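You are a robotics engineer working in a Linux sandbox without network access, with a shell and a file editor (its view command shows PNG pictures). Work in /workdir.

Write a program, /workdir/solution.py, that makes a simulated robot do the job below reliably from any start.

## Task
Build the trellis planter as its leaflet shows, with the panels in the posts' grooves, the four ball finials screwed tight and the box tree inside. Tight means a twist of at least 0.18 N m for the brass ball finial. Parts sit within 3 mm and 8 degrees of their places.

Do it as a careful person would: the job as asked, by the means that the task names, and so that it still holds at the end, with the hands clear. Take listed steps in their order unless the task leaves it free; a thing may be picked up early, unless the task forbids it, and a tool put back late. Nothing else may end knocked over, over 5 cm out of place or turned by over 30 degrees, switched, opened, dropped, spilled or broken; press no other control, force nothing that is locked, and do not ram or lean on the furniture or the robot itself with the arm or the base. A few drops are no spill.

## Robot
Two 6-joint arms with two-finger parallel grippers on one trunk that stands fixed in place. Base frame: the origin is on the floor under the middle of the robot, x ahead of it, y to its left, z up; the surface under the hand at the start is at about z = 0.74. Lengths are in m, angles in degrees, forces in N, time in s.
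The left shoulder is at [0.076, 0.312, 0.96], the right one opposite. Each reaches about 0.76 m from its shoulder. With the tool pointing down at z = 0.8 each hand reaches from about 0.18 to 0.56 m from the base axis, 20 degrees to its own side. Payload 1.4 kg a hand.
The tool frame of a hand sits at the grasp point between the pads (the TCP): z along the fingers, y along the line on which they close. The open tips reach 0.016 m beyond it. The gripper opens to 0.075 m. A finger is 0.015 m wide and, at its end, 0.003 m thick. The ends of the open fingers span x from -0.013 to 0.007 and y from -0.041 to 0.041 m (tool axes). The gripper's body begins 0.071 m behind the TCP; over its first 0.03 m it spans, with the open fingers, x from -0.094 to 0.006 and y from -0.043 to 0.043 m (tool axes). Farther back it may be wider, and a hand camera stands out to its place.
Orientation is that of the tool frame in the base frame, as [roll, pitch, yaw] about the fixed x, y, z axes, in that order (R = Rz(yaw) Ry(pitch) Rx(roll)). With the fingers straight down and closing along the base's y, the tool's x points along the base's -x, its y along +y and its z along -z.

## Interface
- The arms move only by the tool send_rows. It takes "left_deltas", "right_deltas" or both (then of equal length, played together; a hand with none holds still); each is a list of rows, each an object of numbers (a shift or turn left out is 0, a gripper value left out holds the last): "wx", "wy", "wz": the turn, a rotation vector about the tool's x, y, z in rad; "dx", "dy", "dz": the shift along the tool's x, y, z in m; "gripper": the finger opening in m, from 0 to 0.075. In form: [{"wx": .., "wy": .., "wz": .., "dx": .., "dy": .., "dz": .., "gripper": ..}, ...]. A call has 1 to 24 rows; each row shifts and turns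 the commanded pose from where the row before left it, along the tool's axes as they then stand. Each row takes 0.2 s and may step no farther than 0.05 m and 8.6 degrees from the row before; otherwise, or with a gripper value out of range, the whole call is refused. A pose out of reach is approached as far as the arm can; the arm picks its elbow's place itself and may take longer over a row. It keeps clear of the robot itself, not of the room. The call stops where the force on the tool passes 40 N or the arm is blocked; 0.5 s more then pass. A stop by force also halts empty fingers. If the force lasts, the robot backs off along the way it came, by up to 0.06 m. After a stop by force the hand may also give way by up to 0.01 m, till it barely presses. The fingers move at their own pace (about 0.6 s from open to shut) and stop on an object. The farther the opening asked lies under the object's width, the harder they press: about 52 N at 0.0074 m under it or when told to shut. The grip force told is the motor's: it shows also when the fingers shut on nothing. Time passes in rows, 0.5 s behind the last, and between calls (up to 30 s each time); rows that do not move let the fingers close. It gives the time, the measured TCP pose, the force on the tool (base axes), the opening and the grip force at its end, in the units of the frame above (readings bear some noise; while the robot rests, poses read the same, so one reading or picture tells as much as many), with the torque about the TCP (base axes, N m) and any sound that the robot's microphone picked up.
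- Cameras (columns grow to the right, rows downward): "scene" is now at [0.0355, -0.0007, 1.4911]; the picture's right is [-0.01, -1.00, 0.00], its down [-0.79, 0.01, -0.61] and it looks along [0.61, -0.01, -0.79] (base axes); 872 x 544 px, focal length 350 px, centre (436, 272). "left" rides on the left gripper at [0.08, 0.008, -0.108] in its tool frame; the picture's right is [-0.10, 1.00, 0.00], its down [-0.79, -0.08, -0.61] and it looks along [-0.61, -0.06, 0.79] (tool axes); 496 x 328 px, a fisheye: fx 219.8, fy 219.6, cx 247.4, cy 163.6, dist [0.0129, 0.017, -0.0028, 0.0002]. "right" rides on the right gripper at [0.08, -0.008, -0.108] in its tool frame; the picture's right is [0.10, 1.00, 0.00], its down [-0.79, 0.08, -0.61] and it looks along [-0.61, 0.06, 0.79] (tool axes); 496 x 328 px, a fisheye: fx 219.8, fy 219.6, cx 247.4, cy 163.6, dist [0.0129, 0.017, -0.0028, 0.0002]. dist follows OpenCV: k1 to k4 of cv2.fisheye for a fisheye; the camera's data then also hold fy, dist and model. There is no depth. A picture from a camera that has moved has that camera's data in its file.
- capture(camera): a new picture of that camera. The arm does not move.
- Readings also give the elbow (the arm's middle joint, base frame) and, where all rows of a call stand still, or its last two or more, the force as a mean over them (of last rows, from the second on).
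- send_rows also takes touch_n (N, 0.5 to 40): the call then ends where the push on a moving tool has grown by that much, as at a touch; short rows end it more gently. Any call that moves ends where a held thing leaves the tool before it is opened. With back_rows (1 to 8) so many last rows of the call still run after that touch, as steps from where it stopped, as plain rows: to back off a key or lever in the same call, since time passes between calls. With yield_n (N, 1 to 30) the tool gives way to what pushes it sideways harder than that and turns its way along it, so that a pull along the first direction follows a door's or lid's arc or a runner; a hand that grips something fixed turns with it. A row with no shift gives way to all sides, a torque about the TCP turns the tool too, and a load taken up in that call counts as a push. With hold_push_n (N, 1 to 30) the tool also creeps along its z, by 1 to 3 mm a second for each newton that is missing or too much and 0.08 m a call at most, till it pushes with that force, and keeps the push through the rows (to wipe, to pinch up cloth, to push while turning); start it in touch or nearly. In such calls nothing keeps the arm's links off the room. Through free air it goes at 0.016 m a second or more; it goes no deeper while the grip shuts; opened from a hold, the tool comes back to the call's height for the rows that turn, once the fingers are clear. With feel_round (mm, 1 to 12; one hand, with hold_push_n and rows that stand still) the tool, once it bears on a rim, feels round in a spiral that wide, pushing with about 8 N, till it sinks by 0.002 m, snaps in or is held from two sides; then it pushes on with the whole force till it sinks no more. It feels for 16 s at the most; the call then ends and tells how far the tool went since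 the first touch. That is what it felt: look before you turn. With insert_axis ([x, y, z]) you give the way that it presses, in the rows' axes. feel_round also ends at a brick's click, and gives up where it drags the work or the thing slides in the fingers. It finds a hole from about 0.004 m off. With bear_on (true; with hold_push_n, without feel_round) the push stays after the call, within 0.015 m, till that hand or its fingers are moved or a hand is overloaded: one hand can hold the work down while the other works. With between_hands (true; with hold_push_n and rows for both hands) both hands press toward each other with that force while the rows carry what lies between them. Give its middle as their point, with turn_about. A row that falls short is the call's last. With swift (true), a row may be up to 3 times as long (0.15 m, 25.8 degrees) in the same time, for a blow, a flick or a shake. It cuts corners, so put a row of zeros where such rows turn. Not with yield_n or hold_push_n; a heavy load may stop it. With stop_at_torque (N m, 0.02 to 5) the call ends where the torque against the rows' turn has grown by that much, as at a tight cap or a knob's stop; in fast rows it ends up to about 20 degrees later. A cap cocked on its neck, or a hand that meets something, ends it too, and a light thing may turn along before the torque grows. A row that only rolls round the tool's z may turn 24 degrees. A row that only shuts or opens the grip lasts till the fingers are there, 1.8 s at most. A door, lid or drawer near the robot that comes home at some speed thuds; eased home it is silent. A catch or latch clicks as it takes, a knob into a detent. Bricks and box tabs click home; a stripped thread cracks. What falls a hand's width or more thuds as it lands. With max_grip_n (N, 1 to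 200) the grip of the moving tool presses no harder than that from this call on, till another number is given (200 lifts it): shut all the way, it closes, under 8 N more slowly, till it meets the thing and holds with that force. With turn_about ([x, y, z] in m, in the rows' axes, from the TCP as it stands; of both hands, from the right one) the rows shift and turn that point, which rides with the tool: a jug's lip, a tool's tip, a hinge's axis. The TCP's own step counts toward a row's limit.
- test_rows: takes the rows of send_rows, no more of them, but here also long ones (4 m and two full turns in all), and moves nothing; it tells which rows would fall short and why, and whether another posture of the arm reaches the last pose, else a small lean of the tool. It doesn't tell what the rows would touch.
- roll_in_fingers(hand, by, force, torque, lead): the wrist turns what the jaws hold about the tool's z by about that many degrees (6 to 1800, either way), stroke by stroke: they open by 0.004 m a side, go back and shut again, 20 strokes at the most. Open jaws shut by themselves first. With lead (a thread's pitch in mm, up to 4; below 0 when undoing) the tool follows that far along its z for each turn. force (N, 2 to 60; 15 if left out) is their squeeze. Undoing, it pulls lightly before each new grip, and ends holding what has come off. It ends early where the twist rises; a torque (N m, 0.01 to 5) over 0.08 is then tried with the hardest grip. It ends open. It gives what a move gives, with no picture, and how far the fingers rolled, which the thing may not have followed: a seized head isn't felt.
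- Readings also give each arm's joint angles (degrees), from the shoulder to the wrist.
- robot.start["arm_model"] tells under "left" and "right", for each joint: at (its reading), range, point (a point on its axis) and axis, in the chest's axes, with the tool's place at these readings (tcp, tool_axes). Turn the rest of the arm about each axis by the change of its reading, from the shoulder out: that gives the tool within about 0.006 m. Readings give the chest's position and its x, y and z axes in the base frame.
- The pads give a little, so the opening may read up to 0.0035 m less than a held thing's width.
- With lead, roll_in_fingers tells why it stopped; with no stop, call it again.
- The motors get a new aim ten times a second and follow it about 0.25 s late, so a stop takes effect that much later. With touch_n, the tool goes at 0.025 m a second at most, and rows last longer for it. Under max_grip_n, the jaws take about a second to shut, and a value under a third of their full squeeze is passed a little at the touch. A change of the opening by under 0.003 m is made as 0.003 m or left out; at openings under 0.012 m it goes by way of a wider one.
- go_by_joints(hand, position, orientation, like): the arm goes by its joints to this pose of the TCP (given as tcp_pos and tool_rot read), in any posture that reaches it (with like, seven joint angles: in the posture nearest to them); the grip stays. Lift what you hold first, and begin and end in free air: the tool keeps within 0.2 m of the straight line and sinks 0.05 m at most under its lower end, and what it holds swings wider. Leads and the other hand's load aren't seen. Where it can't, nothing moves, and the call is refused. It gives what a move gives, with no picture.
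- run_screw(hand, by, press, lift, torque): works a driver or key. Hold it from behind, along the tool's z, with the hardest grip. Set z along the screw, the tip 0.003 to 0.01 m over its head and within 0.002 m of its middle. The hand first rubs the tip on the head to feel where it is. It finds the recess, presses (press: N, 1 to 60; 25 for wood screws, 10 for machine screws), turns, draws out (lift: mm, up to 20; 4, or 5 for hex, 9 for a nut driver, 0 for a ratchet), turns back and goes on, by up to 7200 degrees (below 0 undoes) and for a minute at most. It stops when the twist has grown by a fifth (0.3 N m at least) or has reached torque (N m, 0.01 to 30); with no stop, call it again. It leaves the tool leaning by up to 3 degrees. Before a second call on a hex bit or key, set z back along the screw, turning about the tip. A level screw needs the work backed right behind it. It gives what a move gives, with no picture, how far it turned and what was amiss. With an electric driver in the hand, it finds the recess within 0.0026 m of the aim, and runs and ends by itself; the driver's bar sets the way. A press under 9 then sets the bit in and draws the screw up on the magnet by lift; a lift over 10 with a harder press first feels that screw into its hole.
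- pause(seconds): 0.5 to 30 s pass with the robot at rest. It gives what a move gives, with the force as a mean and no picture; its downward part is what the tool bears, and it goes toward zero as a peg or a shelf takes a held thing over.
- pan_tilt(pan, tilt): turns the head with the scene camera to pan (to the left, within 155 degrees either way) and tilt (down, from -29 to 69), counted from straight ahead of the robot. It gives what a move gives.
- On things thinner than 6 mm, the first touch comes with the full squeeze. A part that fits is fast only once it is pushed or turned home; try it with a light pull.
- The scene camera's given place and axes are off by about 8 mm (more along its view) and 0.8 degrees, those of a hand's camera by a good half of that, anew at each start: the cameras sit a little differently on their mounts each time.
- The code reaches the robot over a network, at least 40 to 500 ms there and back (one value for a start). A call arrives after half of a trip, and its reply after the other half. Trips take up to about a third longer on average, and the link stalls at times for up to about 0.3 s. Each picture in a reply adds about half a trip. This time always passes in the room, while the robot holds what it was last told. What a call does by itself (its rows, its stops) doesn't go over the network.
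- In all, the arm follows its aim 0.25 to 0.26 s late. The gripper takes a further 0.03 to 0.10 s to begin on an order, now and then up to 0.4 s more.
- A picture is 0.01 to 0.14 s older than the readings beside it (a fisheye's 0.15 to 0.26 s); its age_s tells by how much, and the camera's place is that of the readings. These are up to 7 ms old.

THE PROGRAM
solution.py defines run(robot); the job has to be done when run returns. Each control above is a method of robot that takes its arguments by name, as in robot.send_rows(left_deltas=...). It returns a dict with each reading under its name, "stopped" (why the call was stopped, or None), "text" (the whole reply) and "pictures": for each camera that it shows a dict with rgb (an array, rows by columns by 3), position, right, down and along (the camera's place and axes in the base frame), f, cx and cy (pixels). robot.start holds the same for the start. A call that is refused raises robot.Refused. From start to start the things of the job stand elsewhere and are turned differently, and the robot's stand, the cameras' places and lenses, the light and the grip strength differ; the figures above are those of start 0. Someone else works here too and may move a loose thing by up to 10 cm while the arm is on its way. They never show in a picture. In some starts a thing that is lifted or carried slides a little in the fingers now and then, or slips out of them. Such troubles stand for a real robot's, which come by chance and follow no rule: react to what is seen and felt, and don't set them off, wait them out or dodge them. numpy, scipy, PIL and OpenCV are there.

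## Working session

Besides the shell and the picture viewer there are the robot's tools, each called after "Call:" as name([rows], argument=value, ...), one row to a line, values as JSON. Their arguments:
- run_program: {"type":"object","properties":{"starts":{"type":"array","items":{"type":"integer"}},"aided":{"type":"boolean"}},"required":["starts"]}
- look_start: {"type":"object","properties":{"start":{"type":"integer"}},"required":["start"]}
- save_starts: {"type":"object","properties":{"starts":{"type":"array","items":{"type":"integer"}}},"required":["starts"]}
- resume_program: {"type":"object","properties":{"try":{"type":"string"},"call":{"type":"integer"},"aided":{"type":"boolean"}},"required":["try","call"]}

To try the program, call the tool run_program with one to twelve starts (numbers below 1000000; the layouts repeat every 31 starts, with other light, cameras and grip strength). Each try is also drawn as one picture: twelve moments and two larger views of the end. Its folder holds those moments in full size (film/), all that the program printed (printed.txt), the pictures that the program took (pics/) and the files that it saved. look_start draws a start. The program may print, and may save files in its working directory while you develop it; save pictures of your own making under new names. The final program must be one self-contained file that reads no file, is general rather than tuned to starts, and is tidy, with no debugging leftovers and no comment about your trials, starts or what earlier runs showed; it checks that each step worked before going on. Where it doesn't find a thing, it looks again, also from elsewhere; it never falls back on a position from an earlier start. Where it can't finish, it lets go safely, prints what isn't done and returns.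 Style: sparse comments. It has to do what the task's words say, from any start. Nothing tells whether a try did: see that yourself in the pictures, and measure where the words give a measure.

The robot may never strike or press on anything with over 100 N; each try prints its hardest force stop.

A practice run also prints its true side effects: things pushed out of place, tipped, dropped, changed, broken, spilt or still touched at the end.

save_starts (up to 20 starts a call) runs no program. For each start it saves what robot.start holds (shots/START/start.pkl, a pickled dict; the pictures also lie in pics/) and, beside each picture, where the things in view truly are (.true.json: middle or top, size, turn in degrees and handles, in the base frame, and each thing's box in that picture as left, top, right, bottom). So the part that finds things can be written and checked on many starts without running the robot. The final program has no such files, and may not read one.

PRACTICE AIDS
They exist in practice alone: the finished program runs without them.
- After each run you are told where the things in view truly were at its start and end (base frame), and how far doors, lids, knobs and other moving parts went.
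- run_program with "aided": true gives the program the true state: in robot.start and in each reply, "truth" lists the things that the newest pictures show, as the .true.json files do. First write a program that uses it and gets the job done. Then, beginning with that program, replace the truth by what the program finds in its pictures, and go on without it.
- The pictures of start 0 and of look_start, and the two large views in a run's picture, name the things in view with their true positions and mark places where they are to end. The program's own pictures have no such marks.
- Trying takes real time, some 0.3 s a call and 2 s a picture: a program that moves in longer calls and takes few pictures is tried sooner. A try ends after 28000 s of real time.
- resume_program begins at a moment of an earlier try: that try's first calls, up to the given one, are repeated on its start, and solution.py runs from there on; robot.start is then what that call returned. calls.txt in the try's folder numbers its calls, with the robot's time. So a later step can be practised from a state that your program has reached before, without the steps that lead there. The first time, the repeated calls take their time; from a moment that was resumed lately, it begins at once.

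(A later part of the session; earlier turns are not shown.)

Call:
run_program(starts=[0,9,19,26], aided=true)

```text
start 0: the program ran to its end; ended at 310 s after 111 calls; force stops 0; side effects: tp base is still touched; picture: runs/019_start0/film.png
truly, at the start (base frame, m): slate base middle [0.524, 0.031, 0.807], turned -89.0 degrees; grooved corner post middle [0.454, 0.304, 0.791], turned -100.0 degrees; trellis panel middle [0.477, 0.432, 0.792], turned -100.0 degrees; grooved corner post middle [0.511, 0.294, 0.791], turned -10.0 degrees; trellis panel middle [0.534, 0.422, 0.792], turned -100.0 degrees; grooved corner post middle [0.568, 0.284, 0.791], turned 80.0 degrees; trellis panel middle [0.591, 0.412, 0.792], turned -100.0 degrees; grooved corner post middle [0.625, 0.273, 0.791], turned 170.0 degrees; trellis panel middle [0.648, 0.401, 0.792], turned -100.0 degrees; square top rim middle [0.46, -0.157, 0.762], turned -99.0 degrees; potted box tree middle [0.645, -0.251, 0.838], turned -94.0 degrees; brass ball finial middle [0.429, -0.28, 0.756], turned -66.0 degrees; brass ball finial middle [0.335, -0.364, 0.756], turned -105.0 degrees; brass ball finial middle [0.52, -0.306, 0.756], turned -75.0 degrees; brass ball finial middle [0.53, -0.382, 0.756], turned -115.0 degrees; glass drip pan middle [0.433, 0.555, 0.75], turned -90.0 degrees
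truly, at the end (base frame, m): slate base middle [0.357, 0.062, 0.807], turned -72.0 degrees; grooved corner post middle [0.511, 0.294, 0.791], turned -10.0 degrees; trellis panel middle [0.534, 0.422, 0.792], turned -100.0 degrees; grooved corner post middle [0.568, 0.284, 0.791], turned 80.0 degrees; trellis panel middle [0.591, 0.412, 0.792], turned -100.0 degrees; grooved corner post middle [0.625, 0.273, 0.791], turned 170.0 degrees; trellis panel middle [0.648, 0.401, 0.792], turned -100.0 degrees; square top rim middle [0.46, -0.157, 0.762], turned -99.0 degrees; potted box tree middle [0.645, -0.251, 0.838], turned -94.0 degrees; brass ball finial middle [0.429, -0.28, 0.756], turned -66.0 degrees; brass ball finial middle [0.335, -0.364, 0.756], turned -105.0 degrees; brass ball finial middle [0.52, -0.306, 0.756], turned -75.0 degrees; brass ball finial middle [0.53, -0.382, 0.756], turned -115.0 degrees; rim rest middle [0.46, -0.157, 0.748], turned -99.0 degrees; panel rack middle [0.553, 0.363, 0.753], turned -100.0 degrees
(f'the {bodies[0].kind} is not where it was')
<run_path>.Trouble: the base is not where it was
Traceback (most recent call last):
  File "solution.py", line 1625, in run
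    try: step();break
         ~~~~^^
  File "solution.py", line 1374, in slide_base
    self.pull(route)
    ~~~~~~~~~^^^^^^^
  File "solution.py", line 1361, in pull
    self.track(arm, self.picture(arm), self.base, [self.base], (doubt((4, 4, 0), (0, 0, 3)), PUSHED))
    ~~~~~~~~~~^^^^^^^^^^^^^^^^^^^^^^^^^^^^^^^^^^^^^^^^^^^^^^^^^^^^^^^^^^^^^^^^^^^^^^^^^^^^^^^^^^^^^^^
  File "solution.py", line 1068, in track
    raise Trouble(f'the {bodies[0].kind} is not where it was')
<run_path>.Trouble: the base is not where it was
left errors [-1.021  0.404 -0.118 -0.248 -0.029  1.452] friction [0.389 1.22  1.04  0.838 0.653 0.568] sag [ 0.053 -0.09  -0.153 -0.073 -0.025  0.026]
right errors [-0.133 -0.175  0.335 -1.41  -0.089 -0.804] friction [0.383 1.106 0.94  0.845 0.734 0.578] sag [ 0.003  0.104 -0.358 -0.041  0.019  0.117]

start 9: the program ran to its end; ended at 290 s after 102 calls; force stops 0; side effects: tp base is still touched; picture: runs/019_start9/film.png
truly, at the start (base frame, m): slate base middle [0.563, 0.033, 0.807], turned -102.0 degrees; grooved corner post middle [0.416, 0.212, 0.791], turned -86.0 degrees; trellis panel middle [0.407, 0.341, 0.792], turned -86.0 degrees; grooved corner post middle [0.474, 0.216, 0.791], turned 4.0 degrees; trellis panel middle [0.465, 0.345, 0.792], turned -86.0 degrees; grooved corner post middle [0.532, 0.22, 0.791], turned 94.0 degrees; trellis panel middle [0.523, 0.35, 0.792], turned -86.0 degrees; grooved corner post middle [0.59, 0.224, 0.791], turned -176.0 degrees; trellis panel middle [0.581, 0.354, 0.792], turned -86.0 degrees; square top rim middle [0.472, -0.171, 0.762], turned -65.0 degrees; potted box tree middle [0.67, -0.213, 0.838], turned -111.0 degrees; brass ball finial middle [0.583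, -0.318, 0.756], turned -68.0 degrees; brass ball finial middle [0.409, -0.329, 0.756], turned -107.0 degrees; brass ball finial middle [0.644, -0.296, 0.756], turned -85.0 degrees; brass ball finial middle [0.487, -0.305, 0.756], turned -92.0 degrees; panel rack middle [0.498, 0.293, 0.753], turned -86.0 degrees
truly, at the end (base frame, m): slate base middle [0.441, 0.046, 0.81], turned -87.0 degrees; grooved corner post middle [0.416, 0.212, 0.791], turned -86.0 degrees; trellis panel middle [0.407, 0.341, 0.792], turned -86.0 degrees; grooved corner post middle [0.474, 0.216, 0.791], turned 4.0 degrees; trellis panel middle [0.465, 0.345, 0.792], turned -86.0 degrees; grooved corner post middle [0.532, 0.22, 0.791], turned 94.0 degrees; grooved corner post middle [0.59, 0.224, 0.791], turned -176.0 degrees; square top rim middle [0.472, -0.171, 0.762], turned -65.0 degrees; potted box tree middle [0.67, -0.213, 0.838], turned -111.0 degrees; brass ball finial middle [0.583, -0.318, 0.756], turned -68.0 degrees; brass ball finial middle [0.409, -0.329, 0.756], turned -107.0 degrees; brass ball finial middle [0.644, -0.296, 0.756], turned -85.0 degrees; brass ball finial middle [0.487, -0.305, 0.756], turned -92.0 degrees; panel rack middle [0.498, 0.293, 0.753], turned -86.0 degrees; rim rest middle [0.472, -0.171, 0.748], turned -65.0 degrees
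(f'the {bodies[0].kind} is not where it was')
<run_path>.Trouble: the base is not where it was
Traceback (most recent call last):
  File "solution.py", line 1625, in run
    try: step();break
         ~~~~^^
  File "solution.py", line 1374, in slide_base
    self.pull(route)
    ~~~~~~~~~^^^^^^^
  File "solution.py", line 1361, in pull
    self.track(arm, self.picture(arm), self.base, [self.base], (doubt((4, 4, 0), (0, 0, 3)), PUSHED))
    ~~~~~~~~~~^^^^^^^^^^^^^^^^^^^^^^^^^^^^^^^^^^^^^^^^^^^^^^^^^^^^^^^^^^^^^^^^^^^^^^^^^^^^^^^^^^^^^^^
  File "solution.py", line 1068, in track
    raise Trouble(f'the {bodies[0].kind} is not where it was')
<run_path>.Trouble: the base is not where it was
left errors [-0.664  1.037 -1.016  2.489 -0.134 -2.024] friction [0.449 1.226 0.995 0.831 0.727 0.637] sag [ 0.002 -0.063 -0.274  0.014 -0.06  -0.035]
right errors [ 0.132 -0.321  0.731 -0.027  0.429 -0.113] friction [0.407 1.226 1.063 0.897 0.687 0.555] sag [-0.067 -0.046 -0.128 -0.165 -0.09  -0.057]

start 19: the program ran to its end; ended at 187 s after 64 calls; force stops 0; side effects: tp base is still touched; picture: runs/019_start19/film.png
truly, at the start (base frame, m): slate base middle [0.51, -0.007, 0.807], turned -92.0 degrees; grooved corner post middle [0.379, 0.192, 0.791], turned -83.0 degrees; trellis panel middle [0.364, 0.321, 0.792], turned -83.0 degrees; grooved corner post middle [0.437, 0.199, 0.791], turned 7.0 degrees; trellis panel middle [0.422, 0.328, 0.792], turned -83.0 degrees; grooved corner post middle [0.494, 0.205, 0.791], turned 97.0 degrees; trellis panel middle [0.48, 0.335, 0.792], turned -83.0 degrees; grooved corner post middle [0.552, 0.212, 0.791], turned -173.0 degrees; trellis panel middle [0.537, 0.341, 0.792], turned -83.0 degrees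; square top rim middle [0.424, -0.192, 0.762], turned -97.0 degrees; potted box tree middle [0.616, -0.243, 0.838], turned -77.0 degrees; brass ball finial middle [0.291, -0.273, 0.756], turned -100.0 degrees; brass ball finial middle [0.522, -0.369, 0.756], turned -76.0 degrees; brass ball finial middle [0.399, -0.337, 0.756], turned -57.0 degrees; brass ball finial middle [0.517, -0.308, 0.756], turned -94.0 degrees; panel rack middle [0.457, 0.277, 0.753], turned -83.0 degrees
truly, at the end (base frame, m): slate base middle [0.488, -0.004, 0.812], turned -94.0 degrees; grooved corner post middle [0.379, 0.192, 0.791], turned -83.0 degrees; trellis panel middle [0.364, 0.321, 0.792], turned -83.0 degrees; grooved corner post middle [0.437, 0.199, 0.791], turned 7.0 degrees; trellis panel middle [0.422, 0.328, 0.792], turned -83.0 degrees; grooved corner post middle [0.494, 0.205, 0.791], turned 97.0 degrees; trellis panel middle [0.48, 0.335, 0.792], turned -83.0 degrees; grooved corner post middle [0.552, 0.212, 0.791], turned -173.0 degrees; trellis panel middle [0.537, 0.341, 0.792], turned -83.0 degrees; square top rim middle [0.424, -0.192, 0.762], turned -97.0 degrees; potted box tree middle [0.616, -0.243, 0.838], turned -77.0 degrees; brass ball finial middle [0.291, -0.273, 0.756], turned -100.0 degrees; brass ball finial middle [0.522, -0.369, 0.756], turned -76.0 degrees; brass ball finial middle [0.399, -0.337, 0.756], turned -57.0 degrees; brass ball finial middle [0.517, -0.308, 0.756], turned -94.0 degrees; panel rack middle [0.457, 0.277, 0.753], turned -83.0 degrees
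(f'the {bodies[0].kind} is not where it was')
<run_path>.Trouble: the base is not where it was
Traceback (most recent call last):
  File "solution.py", line 1625, in run
    try: step();break
         ~~~~^^
  File "solution.py", line 1374, in slide_base
    self.pull(route)
    ~~~~~~~~~^^^^^^^
  File "solution.py", line 1361, in pull
    self.track(arm, self.picture(arm), self.base, [self.base], (doubt((4, 4, 0), (0, 0, 3)), PUSHED))
    ~~~~~~~~~~^^^^^^^^^^^^^^^^^^^^^^^^^^^^^^^^^^^^^^^^^^^^^^^^^^^^^^^^^^^^^^^^^^^^^^^^^^^^^^^^^^^^^^^
  File "solution.py", line 1068, in track
    raise Trouble(f'the {bodies[0].kind} is not where it was')
<run_path>.Trouble: the base is not where it was
left errors [-0.516  0.445 -0.165  0.552 -0.808 -0.152] friction [0.38  1.201 0.994 0.852 0.734 0.705] sag [ 0.061  0.192 -0.261 -0.005 -0.057 -0.061]
right errors [-0.023 -0.163  0.341 -0.188  0.174 -0.756] friction [0.385 1.098 1.103 0.899 0.698 0.612] sag [-0.002  0.026 -0.168 -0.077  0.023  0.036]

start 26: the program ran to its end; ended at 222 s after 84 calls; force stops 0; side effects: tp base is still touched; picture: runs/019_start26/film.png
truly, at the start (base frame, m): slate base middle [0.521, 0.079, 0.807], turned -88.0 degrees; grooved corner post middle [0.351, 0.226, 0.791], turned -84.0 degrees; trellis panel middle [0.337, 0.355, 0.792], turned -84.0 degrees; grooved corner post middle [0.409, 0.232, 0.791], turned 6.0 degrees; trellis panel middle [0.395, 0.361, 0.792], turned -84.0 degrees; grooved corner post middle [0.467, 0.238, 0.791], turned 96.0 degrees; trellis panel middle [0.453, 0.367, 0.792], turned -84.0 degrees; grooved corner post middle [0.524, 0.244, 0.791], turned -174.0 degrees; trellis panel middle [0.51, 0.374, 0.792], turned -84.0 degrees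; square top rim middle [0.456, -0.107, 0.762], turned -103.0 degrees; potted box tree middle [0.611, -0.164, 0.838], turned -90.0 degrees; brass ball finial middle [0.359, -0.234, 0.756], turned -65.0 degrees; brass ball finial middle [0.545, -0.284, 0.756], turned -112.0 degrees; brass ball finial middle [0.471, -0.244, 0.756], turned -84.0 degrees; brass ball finial middle [0.453, -0.32, 0.756], turned -55.0 degrees; glass drip pan middle [0.433, 0.605, 0.75], turned -90.0 degrees
truly, at the end (base frame, m): slate base middle [0.488, 0.082, 0.811], turned -87.0 degrees; grooved corner post middle [0.351, 0.226, 0.791], turned -84.0 degrees; trellis panel middle [0.337, 0.355, 0.792], turned -84.0 degrees; grooved corner post middle [0.409, 0.232, 0.791], turned 6.0 degrees; trellis panel middle [0.395, 0.361, 0.792], turned -84.0 degrees; grooved corner post middle [0.467, 0.238, 0.791], turned 96.0 degrees; trellis panel middle [0.453, 0.367, 0.792], turned -84.0 degrees; grooved corner post middle [0.524, 0.244, 0.791], turned -174.0 degrees; trellis panel middle [0.51, 0.374, 0.792], turned -84.0 degrees; square top rim middle [0.456, -0.107, 0.762], turned -103.0 degrees; potted box tree middle [0.611, -0.164, 0.838], turned -90.0 degrees; brass ball finial middle [0.359, -0.234, 0.756], turned -65.0 degrees; brass ball finial middle [0.545, -0.284, 0.756], turned -112.0 degrees; brass ball finial middle [0.471, -0.244, 0.756], turned -84.0 degrees; brass ball finial middle [0.453, -0.32, 0.756], turned -55.0 degrees; panel rack middle [0.43, 0.31, 0.753], turned -84.0 degrees
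 track
    raise Trouble(f'the {bodies[0].kind} is not where it was')
<run_path>.Trouble: the base is not where it was
Traceback (most recent call last):
  File "solution.py", line 1625, in run
    try: step();break
         ~~~~^^
  File "solution.py", line 1374, in slide_base
    self.pull(route)
    ~~~~~~~~~^^^^^^^
  File "solution.py", line 1361, in pull
    self.track(arm, self.picture(arm), self.base, [self.base], (doubt((4, 4, 0), (0, 0, 3)), PUSHED))
    ~~~~~~~~~~^^^^^^^^^^^^^^^^^^^^^^^^^^^^^^^^^^^^^^^^^^^^^^^^^^^^^^^^^^^^^^^^^^^^^^^^^^^^^^^^^^^^^^^
  File "solution.py", line 1068, in track
    raise Trouble(f'the {bodies[0].kind} is not where it was')
<run_path>.Trouble: the base is not where it was
left errors [-1.254  0.703 -0.585  2.931 -0.555 -1.861] friction [0.432 1.224 1.006 0.809 0.75  0.632] sag [-0.045  0.015 -0.301  0.151 -0.094 -0.166]
right errors [0. 0. 0. 0. 0. 0.] friction [0.355 1.118 1.065 0.859 0.68  0.634] sag [-0.014 -0.044 -0.087  0.052  0.     0.085]
```

```bash
cd /workdir && wc -l src/*.py dev/*.py && cat src/g_build.py
```

```text
   159 src/a_geometry.py
   257 src/b_shapes.py
   341 src/c_estimate.py
   176 src/d_arm.py
    53 src/e_survey.py
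   252 src/f_job.py
   291 src/g_build.py
    16 dev/body.py
    42 dev/cal1.py
    21 dev/cal2.py
    50 dev/cal3.py
    30 dev/cal4.py
    60 dev/cal5.py
    58 dev/cal6.py
    34 dev/cal7.py
    67 dev/collect.py
    40 dev/colours.py
    29 dev/common.py
    69 dev/dry.py
    27 dev/dv.py
    22 dev/dv2.py
     3 dev/ed.py
    75 dev/hooks.py
     9 dev/make.py
    32 dev/shapecal.py
    20 dev/show.py
    15 dev/side.py
    16 dev/spot.py
    29 dev/stair.py
    13 dev/t1.py
    13 dev/t_survey.py
    20 dev/x_body.py
    30 dev/x_fin.py
    21 dev/x_tour.py
  2390 total


# ---------------------------------------------------------------- the job

BUILD_SPOT, BUILD_SPREAD = np.array([0.32, 0.025]), np.array([0.005, 0.012])
ANYWHERE = doubt((100, 100, 0.3), (0.1, 0.1, 3.5))
SCREW_TORQUE = 0.26
THREAD_LENGTH = 5.5 * MM


def corner(index, height, yaw=0.0):
    """A pose on one of the base's rods; a post at yaw 0 has its grooves facing its neighbours."""
    return turn('z', 90 * index) @ standing(-ROD_OFFSET, -ROD_OFFSET, height, yaw)


def side_of(index):
    return turn('z', 90 * index) @ standing(0, -ROD_OFFSET, SLAB_TOP)


class Builder(Cell):

    def __init__(self, robot):
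        super().__init__(robot)
        self.base, self.rack, self.rest, self.rim, self.tree = map(self.add, ('base', 'rack', 'rest', 'rim', 'tree'))
        self.posts = [self.add('post', self.rack, standing(x, 0, 8 * MM, 90 * k - 90), doubt((0.5, 0.5, 0.2), (0.2, 0.2, 1)))
                      for k, x in enumerate(RACK_ROW)]
        self.panels = [self.add('panel', self.rack, standing(x, 130 * MM, 9.7 * MM, -90), doubt((0.5, 0.5, 0.3), (1, 0.2, 0.5)))
                       for x in RACK_ROW]
        self.finials = [self.add('finial') for _ in range(4)]
        self.scene, self.tight = None, []

    def loose(self, kind):
        return [thing for thing in self.things if thing.kind == kind and thing.parent is not self.base]

    # -------- finding the parts

    def survey(self):
        """Finds whatever is still loose on the table, looking again from other sides if need be."""
        def yaws(thing, span, z=0.0):
            return [standing(0, 0, z, yaw_of(thing.pose) + yaw) for yaw in range(-span // 2, span // 2, 6)]

        searches = {'base': lambda view: self.locate(view, self.base, yaws(self.base, 90), ANYWHERE)}
        if len(self.group(self.rack)) > 1:
            searches['rack'] = lambda view: self.locate(view, self.rack, yaws(self.rack, 360), ANYWHERE)
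        if not self.rim.parent:
            searches['rim'] = lambda view: self.locate(view, self.rim, yaws(self.rim, 90, REST_TOP), ANYWHERE)
        if not self.tree.parent:
            searches['tree'] = lambda view: self.locate(view, self.tree, [np.eye(4)], doubt((100, 100, 0.3), 0))
        balls = [finial for finial in self.finials if not finial.parent]
        if balls:
            searches['finials'] = lambda view: self.locate_balls(view, balls)
        first = self.scene is None
        for pan, tilt in HEAD_POSES:
            self.scene = self.overview(pan, tilt)
            searches = {name: search for name, search in searches.items() if not search(self.scene)}
            if not searches:
                break
        if first:
            self.rest.local = levelled(self.rim.pose)
        if searches:
            raise Trouble('not found: ' + ', '.join(searches))

    def prepare(self):
        for arm in self.arms.values():
            self.park(arm)
            self.calibrate(arm)
        self.survey()

    # -------- the base

    def plan_slide(self):
        """A way for the base across the table to where both hands reach all over it."""
        step, grid = 0.01, table_grid((0.22, 0.72), (-0.25, 0.25), 0.01)
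        others = np.vstack([thing.skin for thing in self.things if thing not in self.group(self.base)])
        others = np.unique(others[:, :2].round(2), axis=0)
        room = np.abs(grid[:, None, :2] - others).max(2).min(1) - 86 * MM
        room = np.minimum(room, grid[:, 0] - 70 * MM - self.scene.near_edge())
        toll = 1 + np.maximum(25 - room / MM, 0) ** 2 / 60
        lengths = np.linalg.norm(grid[:, None] - grid, axis=2) / step
        graph = np.where(lengths < 2.3, lengths * (toll + toll[:, None]) / 2, 0)
        start = np.linalg.norm(grid - self.base.at, axis=1).argmin()
        cost, previous = dijkstra(graph, indices=start, return_predecessors=True)
        route = [(cost + toll + (((grid[:, :2] - BUILD_SPOT) / BUILD_SPREAD) ** 2).sum(1)).argmin()]
        while route[0] != start:
            route.insert(0, previous[route[0]])
        return grid[route]

    def pull(self, route):
        """Pulls the base by one rod, till it has turned so far that another rod should take over."""
        def askew():
            return wrap(yaw_of(self.base.pose), 90)

        legs = list(route[::-2][::-1][1:]) or [route[-1]]
        way, options = unit(legs[min(2, len(legs) - 1)] - self.base.at), []
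        for arm, rod, quarter, height, lean in itertools.product(self.arms.values(), range(4), range(4), (0.075, 0.095), (20, 30, 40)):
            hold = corner(rod, height) @ pointing(90 * quarter, lean)
            start = self.base.pose @ hold
            cost = self.strain(arm, [raised(start, 0.06)])
            cost += self.strain(arm, [start], 0.03) if cost < UNFIT else 0
            count = 0
            while cost < UNFIT and count < len(legs) and self.strain(
                    arm, [shift(*legs[count] - self.base.at) @ start], 0.03, [self.base]) < 20:
                count += 1
            if count:
                lever = (start[:3, 3] - self.base.at) / ROD_OFFSET
                drift = np.sign(np.cross(lever, way)[2])
                cost += 3 * drift * askew() - 8 * lever @ way - 4 * min(count, 5) + lean / 10 + 100 * height
                options.append((cost, (arm, hold, legs[:count], drift)))
        arm, hold, legs, drift = cheapest(options)
        print('pull', arm.side, brief(hold), len(legs), drift, askew())
        self.reach_for(arm, self.base, hold, 0.04)
        arm.grip(0)
        if arm.gap < 5 * MM:
            raise Trouble('the fingers missed the rod')
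        start, lead = self.base.pose @ hold, np.zeros(6)
        for leg in legs:
            grip = inv(self.base.pose) @ arm.pose
            goal = pose_of(start[:3, :3], (self.base.pose @ hold)[:3, 3] + leg - self.base.at)
            if arm.margin(goal) < 1:
                break
            lead = arm.haul(goal, lead)
            self.base.local = levelled(arm.pose @ inv(grip))
            self.track(arm, self.picture(arm), self.base, [self.base], (doubt((4, 4, 0), (0, 0, 3)), PUSHED))
            print('leg', leg, brief(self.base.pose), arm.gap, lead, truth_of('slate base'))
            if drift * askew() > 7 or np.linalg.norm(leg - self.base.at) > 0.03:
                break
        arm.grip(0.04)
        arm.rise(0.06)
        self.look(arm, self.base)

    def slide_base(self):
        for _ in range(10):
            route = self.plan_slide()
            if np.linalg.norm(route[-1] - self.base.at) < 0.015:
                return
            self.pull(route)
        raise Trouble('the base does not come within reach')

    # -------- the parts

    def confirm(self, arm, part, seat, lift=0.045):
        """Draws the hand back and checks that the part sits where it should."""
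        arm.rise(lift)
        view = self.look(arm, self.base)
        seen = agreement([Edges(view, part, self.things + arm.bulk).measure(1.4)])
        print('seated', part.kind, '%.2f' % seen, brief(inv(seat) @ part.local), truth_of(part, self.base))
        if seen < 0.35 or apart(part.local, seat)[0] > 0.004:
            raise Trouble(f'the {part.kind} does not sit in its place')

    def plan(self, kind, seats, ways):
        """The nearest loose part, and the best of its ways that leaves a fitting seat for each of the rest."""
        taken = [thing.local[:2, 3] for thing in self.group(self.base) if thing.kind == kind]
        seats = [seat for seat in seats if all(np.linalg.norm(seat[:2, 3] - spot) > 0.02 for spot in taken)]
        parts = sorted(self.loose(kind), key=lambda part: part.at[0])
        table = np.full((len(parts), len(seats)), UNFIT)
        options = [list(ways(part, seats, parts[:k + 1])) for k, part in enumerate(parts)]
        for row, choices in zip(table, options):
            for cost, index, _ in choices:
                row[index] = min(row[index], cost)
        best = linear_sum_assignment(table)[1][0]
        print('plan', table[0, best])
        return parts[0], cheapest((cost, choice) for cost, index, choice in options[0] if index == best)

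    def post_ways(self, post, seats, gone):
        for arm, quarter, lean in itertools.product(self.arms.values(), range(4), (10, 15, 20, 25, 30, 35)):
            hold = shift(z=POST_LENGTH - 7 * MM) @ pointing(90 * quarter, lean) @ shift(x=3 * MM)
            cost = self.strain(arm, [raised(post.pose @ hold, h) for h in (0, 0.05)], 0.042, gone) + lean / 5
            for index, seat in enumerate(seats) if cost < UNFIT else ():
                place = self.base.pose @ seat @ hold
                total = cost + self.strain(arm, [raised(place, STUD_TOP - SLAB_TOP + 0.02)])
                for release in (0.002, 0.008, 0.014, 0.022) if total < UNFIT else ():
                    yield (total + self.strain(arm, [raised(place, release)], 0.04) + release * 700,
                           index, (arm, hold, seat, release))

    def set_post(self):
        post, (arm, hold, seat, release) = self.plan('post', [corner(i, SLAB_TOP) for i in range(4)], self.post_ways)
        print('way', arm.side, brief(hold), brief(seat), release)
        self.take(arm, post, hold, 0.042)
        self.insert(arm, self.base, seat, STUD_TOP - SLAB_TOP, release)
        self.confirm(arm, post, seat)

    def panel_ways(self, panel, seats, gone):
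        for arm, half, lean, slant in itertools.product(self.arms.values(), range(2), (0, 10, 20), range(0, 21, 4)):
            depth = (19 if slant <= 4 else 12) * MM
            hold = shift(z=PANEL_HEIGHT - depth) @ pointing(180 * half, lean) @ shift(3 * MM, 0, -16 * MM)
            hinge = shift(z=PANEL_HEIGHT - depth / 2)
            outward = np.sign((panel.at - shoulder(arm.side)) @ panel.pose[:3, 1])
            grasp = hinge @ turn('x', outward * slant) @ inv(hinge) @ hold
            cost = self.strain(arm, [raised(panel.pose @ grasp, h) for h in (0, 0.03)], 0.03, gone) + 1.5 * slant + lean / 5
            for (index, seat), flip in itertools.product(enumerate(seats), (0, 180)) if cost < UNFIT else ():
                place = self.base.pose @ seat @ turn('z', flip) @ hold
                total = cost + self.strain(arm, [raised(place, POST_LENGTH + 0.02)])
                if total < UNFIT:
                    yield (total + self.strain(arm, [place], 0.024),
                           index, (arm, hold, grasp if slant else None, seat @ turn('z', flip)))

    def set_panel(self):
        panel, (arm, hold, grasp, seat) = self.plan('panel', [side_of(i) for i in range(4)], self.panel_ways)
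        print('way', arm.side, brief(hold if grasp is None else grasp), brief(seat))
        self.take(arm, panel, hold, 0.03, grasp)
        self.insert(arm, self.base, seat, POST_LENGTH)
        self.confirm(arm, panel, seat)

    def set_rim(self):
        rim, options = self.rim, []
        for arm, bar, half, lean in itertools.product(self.arms.values(), range(4), range(2), (0, 10, 20, 30)):
            hold = turn('z', 90 * bar) @ shift(0, -57.5 * MM, MM) @ pointing(180 * half, lean) @ shift(z=-16 * MM)
            cost = self.strain(arm, [raised(rim.pose @ hold, h) for h in (0, 0.05)], 0.045, [rim, self.rest]) + lean / 5
            for quarter in range(4) if cost < UNFIT else ():
                seat = standing(0, 0, POST_TOP, 90 * quarter)
                place = self.base.pose @ seat @ hold
                total = cost + self.strain(arm, [place, raised(place, 0.05)]) + apart(place, rim.pose @ hold)[1] / 30
                options.append((total, (arm, hold, seat)))
        arm, hold, seat = cheapest(options)
        print('plan', min(o[0] for o in options))
        self.take(arm, rim, hold, 0.045)
        self.insert(arm, self.base, seat, STUD_TOP - POST_TOP)
        self.confirm(arm, rim, seat)

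    def round_ways(self, holds, opening, lift, part, seats, gone):
        """Ways to take a round part and set it down with the hand pointing about away from its shoulder."""
        for arm, (toll, hold), swing in itertools.product(self.arms.values(), holds, (0, -25, 25, -50, 50, -80, 80)):
            hold = turn('z', bearing(arm.side, part.at) + swing - yaw_of(part.pose)) @ hold
            cost = self.strain(arm, [raised(part.pose @ hold, h) for h in (0, 0.03, 0.06)], opening, gone)
            for (index, seat), aside in itertools.product(enumerate(seats), (0, -30, 30)) if cost < UNFIT else ():
                spot = self.base.pose @ seat
                seat = seat @ turn('z', bearing(arm.side, spot[:3, 3]) + aside - yaw_of(spot @ hold @ turn('y', 180)))
                place = self.base.pose @ seat @ hold
                total = cost + toll + (abs(swing) + abs(aside)) / 10 + self.strain(arm, [raised(place, lift)])
                yield total + self.strain(arm, [place], opening), index, (arm, hold, seat)

    def set_finial(self):
        holds = [(lean / 5, shift(z=BALL_HEIGHT) @ pointing(0, lean) @ shift(3 * MM, 0, -6 * MM)) for lean in (0, 15, 30, 40)]
        seats = [corner(i, STUD_TOP - THREAD_LENGTH) for i in range(4)]
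        finial, (arm, hold, seat) = self.plan('finial', seats, partial(self.round_ways, holds, 0.045, 0.03))
        self.take(arm, finial, hold, 0.045)
        self.insert(arm, self.base, seat, THREAD_LENGTH)
        self.confirm(arm, finial, seat, 0.03)

    def tighten(self):
        finial = min((finial for finial in self.finials if finial not in self.tight), key=lambda finial: finial.at[1])
        options = []
        for arm in self.arms.values():
            yaw = bearing(arm.side, finial.at) - yaw_of(finial.pose)
            hold = shift(z=BALL_HEIGHT) @ pointing(yaw) @ shift(z=-5 * MM)
            cost = self.strain(arm, [finial.pose @ turn('z', by) @ hold for by in (-60, 0, 60)])
            options.append((cost + 100 * np.linalg.norm(shoulder(arm.side) - finial.at), (arm, hold)))
        arm, hold = cheapest(options)
        for _ in range(6):
            if apart(arm.pose, finial.pose @ hold)[0] > 0.06:
                self.clear_way(arm)
                self.fly(arm, finial.pose @ hold, 0.045)
            arm.line(raised(finial.pose @ hold, 0.015), opening=0.045)
            self.look(arm, self.base)
            arm.line(finial.pose @ hold, free=False)
            rolled, tight = arm.roll(1260, SCREW_TORQUE)
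            arm.grip(0.045)
            finial.local = raised(finial.local, -min(rolled / 360 * THREAD_PITCH, finial.local[2, 3] - RIM_TOP))
            self.estimate.loosen(finial, doubt((0, 0, 1), 0))
            arm.rise(0.03)
            self.look(arm, self.base)
            print('rolled', rolled, tight, finial.local[2, 3], truth_of(finial, self.base))
            if tight and finial.local[2, 3] < RIM_TOP + 0.002:
                self.tight.append(finial)
                return
        raise Trouble('the finial does not come tight')

    def set_tree(self):
        lift = RIM_TOP - SLAB_TOP + 0.045
        holds = [(abs(lean - 40) / 5, shift(z=CROWN_HEIGHT) @ pointing(0, lean) @ shift(6 * MM, 0, 0)) for lean in (20, 30, 40, 50, 60)]
        tree, (arm, hold, seat) = self.plan('tree', [shift(z=SLAB_TOP)], partial(self.round_ways, holds, FULL_OPENING, lift))
        self.take(arm, tree, hold, FULL_OPENING, away=-0.06 * (tree.pose @ hold)[:3, 2])
        self.insert(arm, self.base, seat, 0.02, above=lift - 0.03)
        arm.line(arm.pose @ shift(z=-0.06))
        self.estimate.loosen(tree, doubt((2, 2, 0), 0))
        self.confirm(arm, tree, seat, 0.02)

    def steps(self):
        yield 'prepare', self.prepare
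        yield 'base', self.slide_base
        for i in range(4):
            yield f'post {i + 1}', self.set_post
        for i in range(4):
            yield f'panel {i + 1}', self.set_panel
        yield 'rim', self.set_rim
        for i in range(4):
            yield f'finial {i + 1}', self.set_finial
        for i in range(4):
            yield f'screw {i + 1}', self.tighten
        yield 'tree', self.set_tree
        yield 'park', lambda: [self.park(arm) for arm in self.arms.values()]
```

```bash
cd /workdir && cat src/f_job.py
```

```text
# ---------------------------------------------------------------- the work cell

PARKED = {side: shift(0.25, 0.46 * sign, 0.98) @ pointing(25 * sign) for side, sign in SIGN.items()}
HEAD_POSES = ((0, 62), (12, 55), (-12, 55))
SEARCH_AREA = (0.2, 0.76), (-0.58, 0.58)
NUDGED = doubt((1.0, 1.0, 0), (0, 0, 0.6))
PUSHED = doubt((7, 7, 0), (0, 0, 4))
GRIPPED = doubt((1.5, 0.5, 1.5), (0.7, 1.3, 0.7))
CREPT = doubt((0.6, 0, 0.6), (0, 0.6, 0))
SLID = doubt((5, 0.5, 5), (1, 8, 1))
UNFIT = 1000.0


def raised(pose, height):
    return shift(z=height) @ pose


def levelled(pose, z=TABLE):
    return standing(*pose[:2, 3], z, yaw_of(pose))


def bearing(side, point):
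    offset = point - shoulder(side)
    return np.degrees(np.arctan2(offset[1], offset[0]))


def cheapest(options):
    """The best of (cost, choice) pairs."""
    cost, choice = min(options, key=lambda option: option[0], default=(UNFIT, None))
    if cost >= UNFIT:
        raise Trouble('neither hand can get at it')
    return choice


class Thing(Frame):

    def __init__(self, kind, parent, local):
        super().__init__(parent, local, SHAPES[kind])
        self.kind = kind

    @property
    def skin(self):
        return apply(self.pose, self.shape.skin)


class Cell:
    """The robot and what it knows of the things on the table."""

    def __init__(self, robot):
        self.robot, self.estimate, self.things = robot, Estimate(), []
        self.arms = {side: Arm(robot, side, self.estimate) for side in SIGN}
        self.neck = Frame(None, np.eye(4))
        self.eye = self.estimate.forget(Frame(self.neck, np.eye(4)), doubt((8, 8, 11), 0.9))

    def add(self, kind, parent=None, local=shift(x=2.0), spread=np.zeros(6)):
        self.things.append(self.estimate.forget(Thing(kind, parent, local), spread))
        return self.things[-1]

    def group(self, root):
        return [root] + [thing for thing in self.things if thing.parent is root]

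    # -------- looking

    def picture(self, arm):
        return View(self.robot.capture(camera=arm.side)['pictures'][arm.side], arm.camera)

    def calibrate(self, arm):
        """Finds where the hand's camera really sits, from its own fingers."""
        for opening in (FULL_OPENING, 30 * MM, 50 * MM):
            arm.grip(opening)
            self.estimate.find(self.picture(arm), arm.outlines, (), 0.5)

    def track(self, arm, view, frame, bodies, spreads):
        """Finds bodies that ride on a frame, allowing step by step for more that may have moved it."""
        least = 0.45 if bodies[0].kind == 'finial' else 0.55
        for spread in spreads:
            self.estimate.loosen(frame, spread)
            if self.estimate.find(view, bodies, self.things + arm.bulk, least) >= least:
                return
        raise Trouble(f'the {bodies[0].kind} is not where it was')

    def look(self, arm, root=None):
        """Checks on a thing that stands on the table, and on what the hand holds."""
        view = self.picture(arm)
        if root:
            self.track(arm, view, root, self.group(root), (NUDGED, PUSHED))
        if arm.held:
            self.track(arm, view, arm.palm, [arm.held], (CREPT, SLID))
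        return view

    def overview(self, pan, tilt):
        for arm in self.arms.values():
            self.park(arm)
        self.robot.pan_tilt(pan=pan, tilt=tilt)
        picture = self.robot.capture(camera='scene')['pictures']['scene']
        self.neck.local = camera_pose(picture)
        return Overview(picture, self.eye)

    def put(self, view, root, pose, spread):
        root.local = pose
        self.estimate.forget(root, spread)
        self.estimate.pin(view, root, 2.0)

    def locate(self, view, root, attitudes, spread):
        """Searches the whole table for a thing by its colours, and confirms it by its edges."""
        group, before = self.group(root), self.estimate.state()
        for score, pose in view.places(group, attitudes, table_grid(*SEARCH_AREA, 0.008), 3):
            self.put(view, root, pose, spread)
            if score > 0.25 and self.estimate.find(view, group, self.things, 0.5) >= 0.5:
                return True
            self.estimate.restore(before)
        return False

    def locate_balls(self, view, balls):
        others = [thing for thing in self.things if thing not in balls]
        places = view.places(balls[:1], [np.eye(4)], table_grid(*SEARCH_AREA, 0.003), 8)
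        places = [pose for score, pose in places if score > 0.35 and not any(
            thing.shape.hides(apply(inv(thing.pose), self.eye.at), apply(inv(thing.pose) @ pose, [BALL_HEIGHT * UP]))
            for thing in others)][:len(balls)]
        gaps = [[np.linalg.norm(ball.at - pose[:3, 3]) for pose in places] for ball in balls]
        for i, j in zip(*linear_sum_assignment(np.sqrt(gaps))):
            self.put(view, balls[i], places[j], doubt((100, 100, 0.2), 0))
        return len(places) == len(balls)

    # -------- moving

    def room(self, arm, pose, opening, ignore=()):
        """How far the hand, at this pose, stays from the things and the table."""
        points = np.vstack([thing.skin for thing in self.things if thing not in ignore and thing is not arm.held])
        points = points[np.linalg.norm(points - pose[:3, 3], axis=1) < 0.22]
        places = [shift(y=opening / 2), shift(y=-opening / 2), np.eye(4), arm.housing.local]
        least = 1.0
        for piece, place in zip([*arm.bulk, arm.housing], places):
            if len(points):
                least = min(least, piece.shape.distance(apply(inv(pose @ place), points)))
            if piece not in arm.fingers:
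                least = min(least, apply(pose @ place, piece.shape.skin)[:, 2].min() - TABLE)
        return least

    def strain(self, arm, poses, opening=None, ignore=()):
        """A cost for tool poses that are near the limits of reach or close to other things."""
        margin = min(arm.margin(pose) for pose in poses)
        if margin < 2.5:
            return UNFIT
        cost = max(16 - margin, 0) ** 2 / 16
        if opening is not None:
            room = min(self.room(arm, pose, opening, ignore) for pose in poses) / MM
            cost += UNFIT if room < 1 else max(14 - room, 0) ** 2 / 6
        return cost

    def overhead(self, arm, pose, floor):
        """A pose near this one at which the hand and its load stay above `floor`."""
        pieces = [piece for piece in (*arm.bulk, arm.housing, arm.held) if piece]
        points = np.vstack([apply(pose @ inv(arm.pose) @ piece.pose, piece.shape.skin) for piece in pieces])
        pose = raised(pose, max(floor - points[:, 2].min(), 0))
        inward = unit((shoulder(arm.side) - pose[:3, 3]) * [1, 1, 0])
        poses = [shift(*inward * by) @ pose for by in sorted(np.arange(-12, 41) * 5 * MM, key=abs)]
        return next((pose for pose in poses if arm.margin(pose) > 5), pose)

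    def fly(self, arm, goal, opening=None):
        """Rises over whatever stands on the way and moves to a place above the goal."""
        way = np.linspace(arm.pose[:2, 3], goal[:2, 3], 12)
        points = np.vstack([thing.skin for thing in self.things if thing is not arm.held])
        near = np.linalg.norm(points[:, None, :2] - way, axis=2).min(1) < 0.1
        floor = points[near, 2].max(initial=TABLE + 0.135) + 0.025
        high = self.overhead(arm, arm.pose, floor)
        if apart(high, arm.pose)[0] > 8 * MM:
            arm.line(high)
        arm.swing(self.overhead(arm, goal, floor), opening=opening)

    def park(self, arm):
        if apart(arm.pose, PARKED[arm.side])[0] > 0.05:
            self.fly(arm, PARKED[arm.side])

    def clear_way(self, arm):
        for other in self.arms.values():
            if other is not arm:
                self.park(other)

    # -------- handling

    def reach_for(self, arm, thing, hold, opening, away=0.03 * UP):
        """Brings the open fingers round a thing; `hold` is the tool's pose in its frame."""
        root = thing.parent or thing
        self.clear_way(arm)
        self.fly(arm, shift(*2 * away) @ thing.pose @ hold, opening)
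        self.look(arm, root)
        for share in (1.0, 0.6):
            arm.line(shift(*share * away) @ thing.pose @ hold)
            self.look(arm, root)
        if not arm.line(thing.pose @ hold, free=False) or apart(arm.pose, thing.pose @ hold)[0] > 5 * MM:
            raise Trouble(f'the fingers do not get round the {thing.kind}')

    def take(self, arm, part, hold, opening, grasp=None, away=0.03 * UP):
        """Picks a part up. Where it must be met at a slant, as `grasp`, it settles into `hold` once free."""
        self.reach_for(arm, part, hold if grasp is None else grasp, opening, away)
        arm.grip(0, 200 if grasp is None else 6)
        if arm.gap < WIDTHS[part.kind] - 5 * MM:
            raise Trouble(f'the fingers missed the {part.kind}')
        part.origin = part.parent, part.local
        part.parent, part.local, arm.held, arm.palm.local = arm.palm, inv(hold), part, np.eye(4)
        self.estimate.forget(part, np.zeros(6))
        self.estimate.forget(arm.palm, GRIPPED)
        arm.line(raised(arm.pose, 0.024), speed=0.01)
        if grasp is not None:
            arm.grip(0)
        self.look(arm)

    def insert(self, arm, target, seat, entry, release=0.001, above=0.02):
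        """Lowers the held part into its seat on the target; it first meets it `entry` above the seat."""
        part = arm.held

        def goal(height):
            return raised(target.pose @ seat, height) @ inv(arm.palm.local @ part.local)

        def height():
            return part.at[2] - (target.pose @ seat)[2, 3]

        self.fly(arm, goal(entry + above))
        arm.line(goal(entry + above))
        self.look(arm, target)
        for attempt in range(5):
            arm.line(goal(entry + 0.008))
            self.look(arm, target)
            print('hover', brief(inv(target.pose @ seat) @ part.pose), truth_of(part, target))
            arm.line(goal(entry - 0.008), free=False)
            print('stroke', brief(inv(target.pose @ seat) @ part.pose))
            if height() < entry - 0.0035:
                break
            arm.line(goal(entry + 0.015), free=False)
            self.look(arm, target)
        else:
            raise Trouble(f'the {part.kind} does not go in')
        while height() > release + 0.002:
            before = height()
            arm.line(goal(max(before - 0.025, release)), free=False, speed=0.01)
            if height() > before - 0.001:
                break
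        print('down', brief(inv(target.pose @ seat) @ part.pose))
        self.let_go(arm, target, seat)

    def let_go(self, arm, target, seat):
        part = arm.held
        arm.relax()
        arm.grip(min(arm.gap + 0.016, FULL_OPENING))
        part.parent, part.local, arm.held = target, seat, None
        self.estimate.forget(part, doubt((0.4, 0.4, 2), (0.2, 0.2, 2)))


WIDTHS = {'post': 24 * MM, 'panel': 6 * MM, 'rim': 27 * MM, 'finial': 26 * MM, 'tree': 54 * MM}
```

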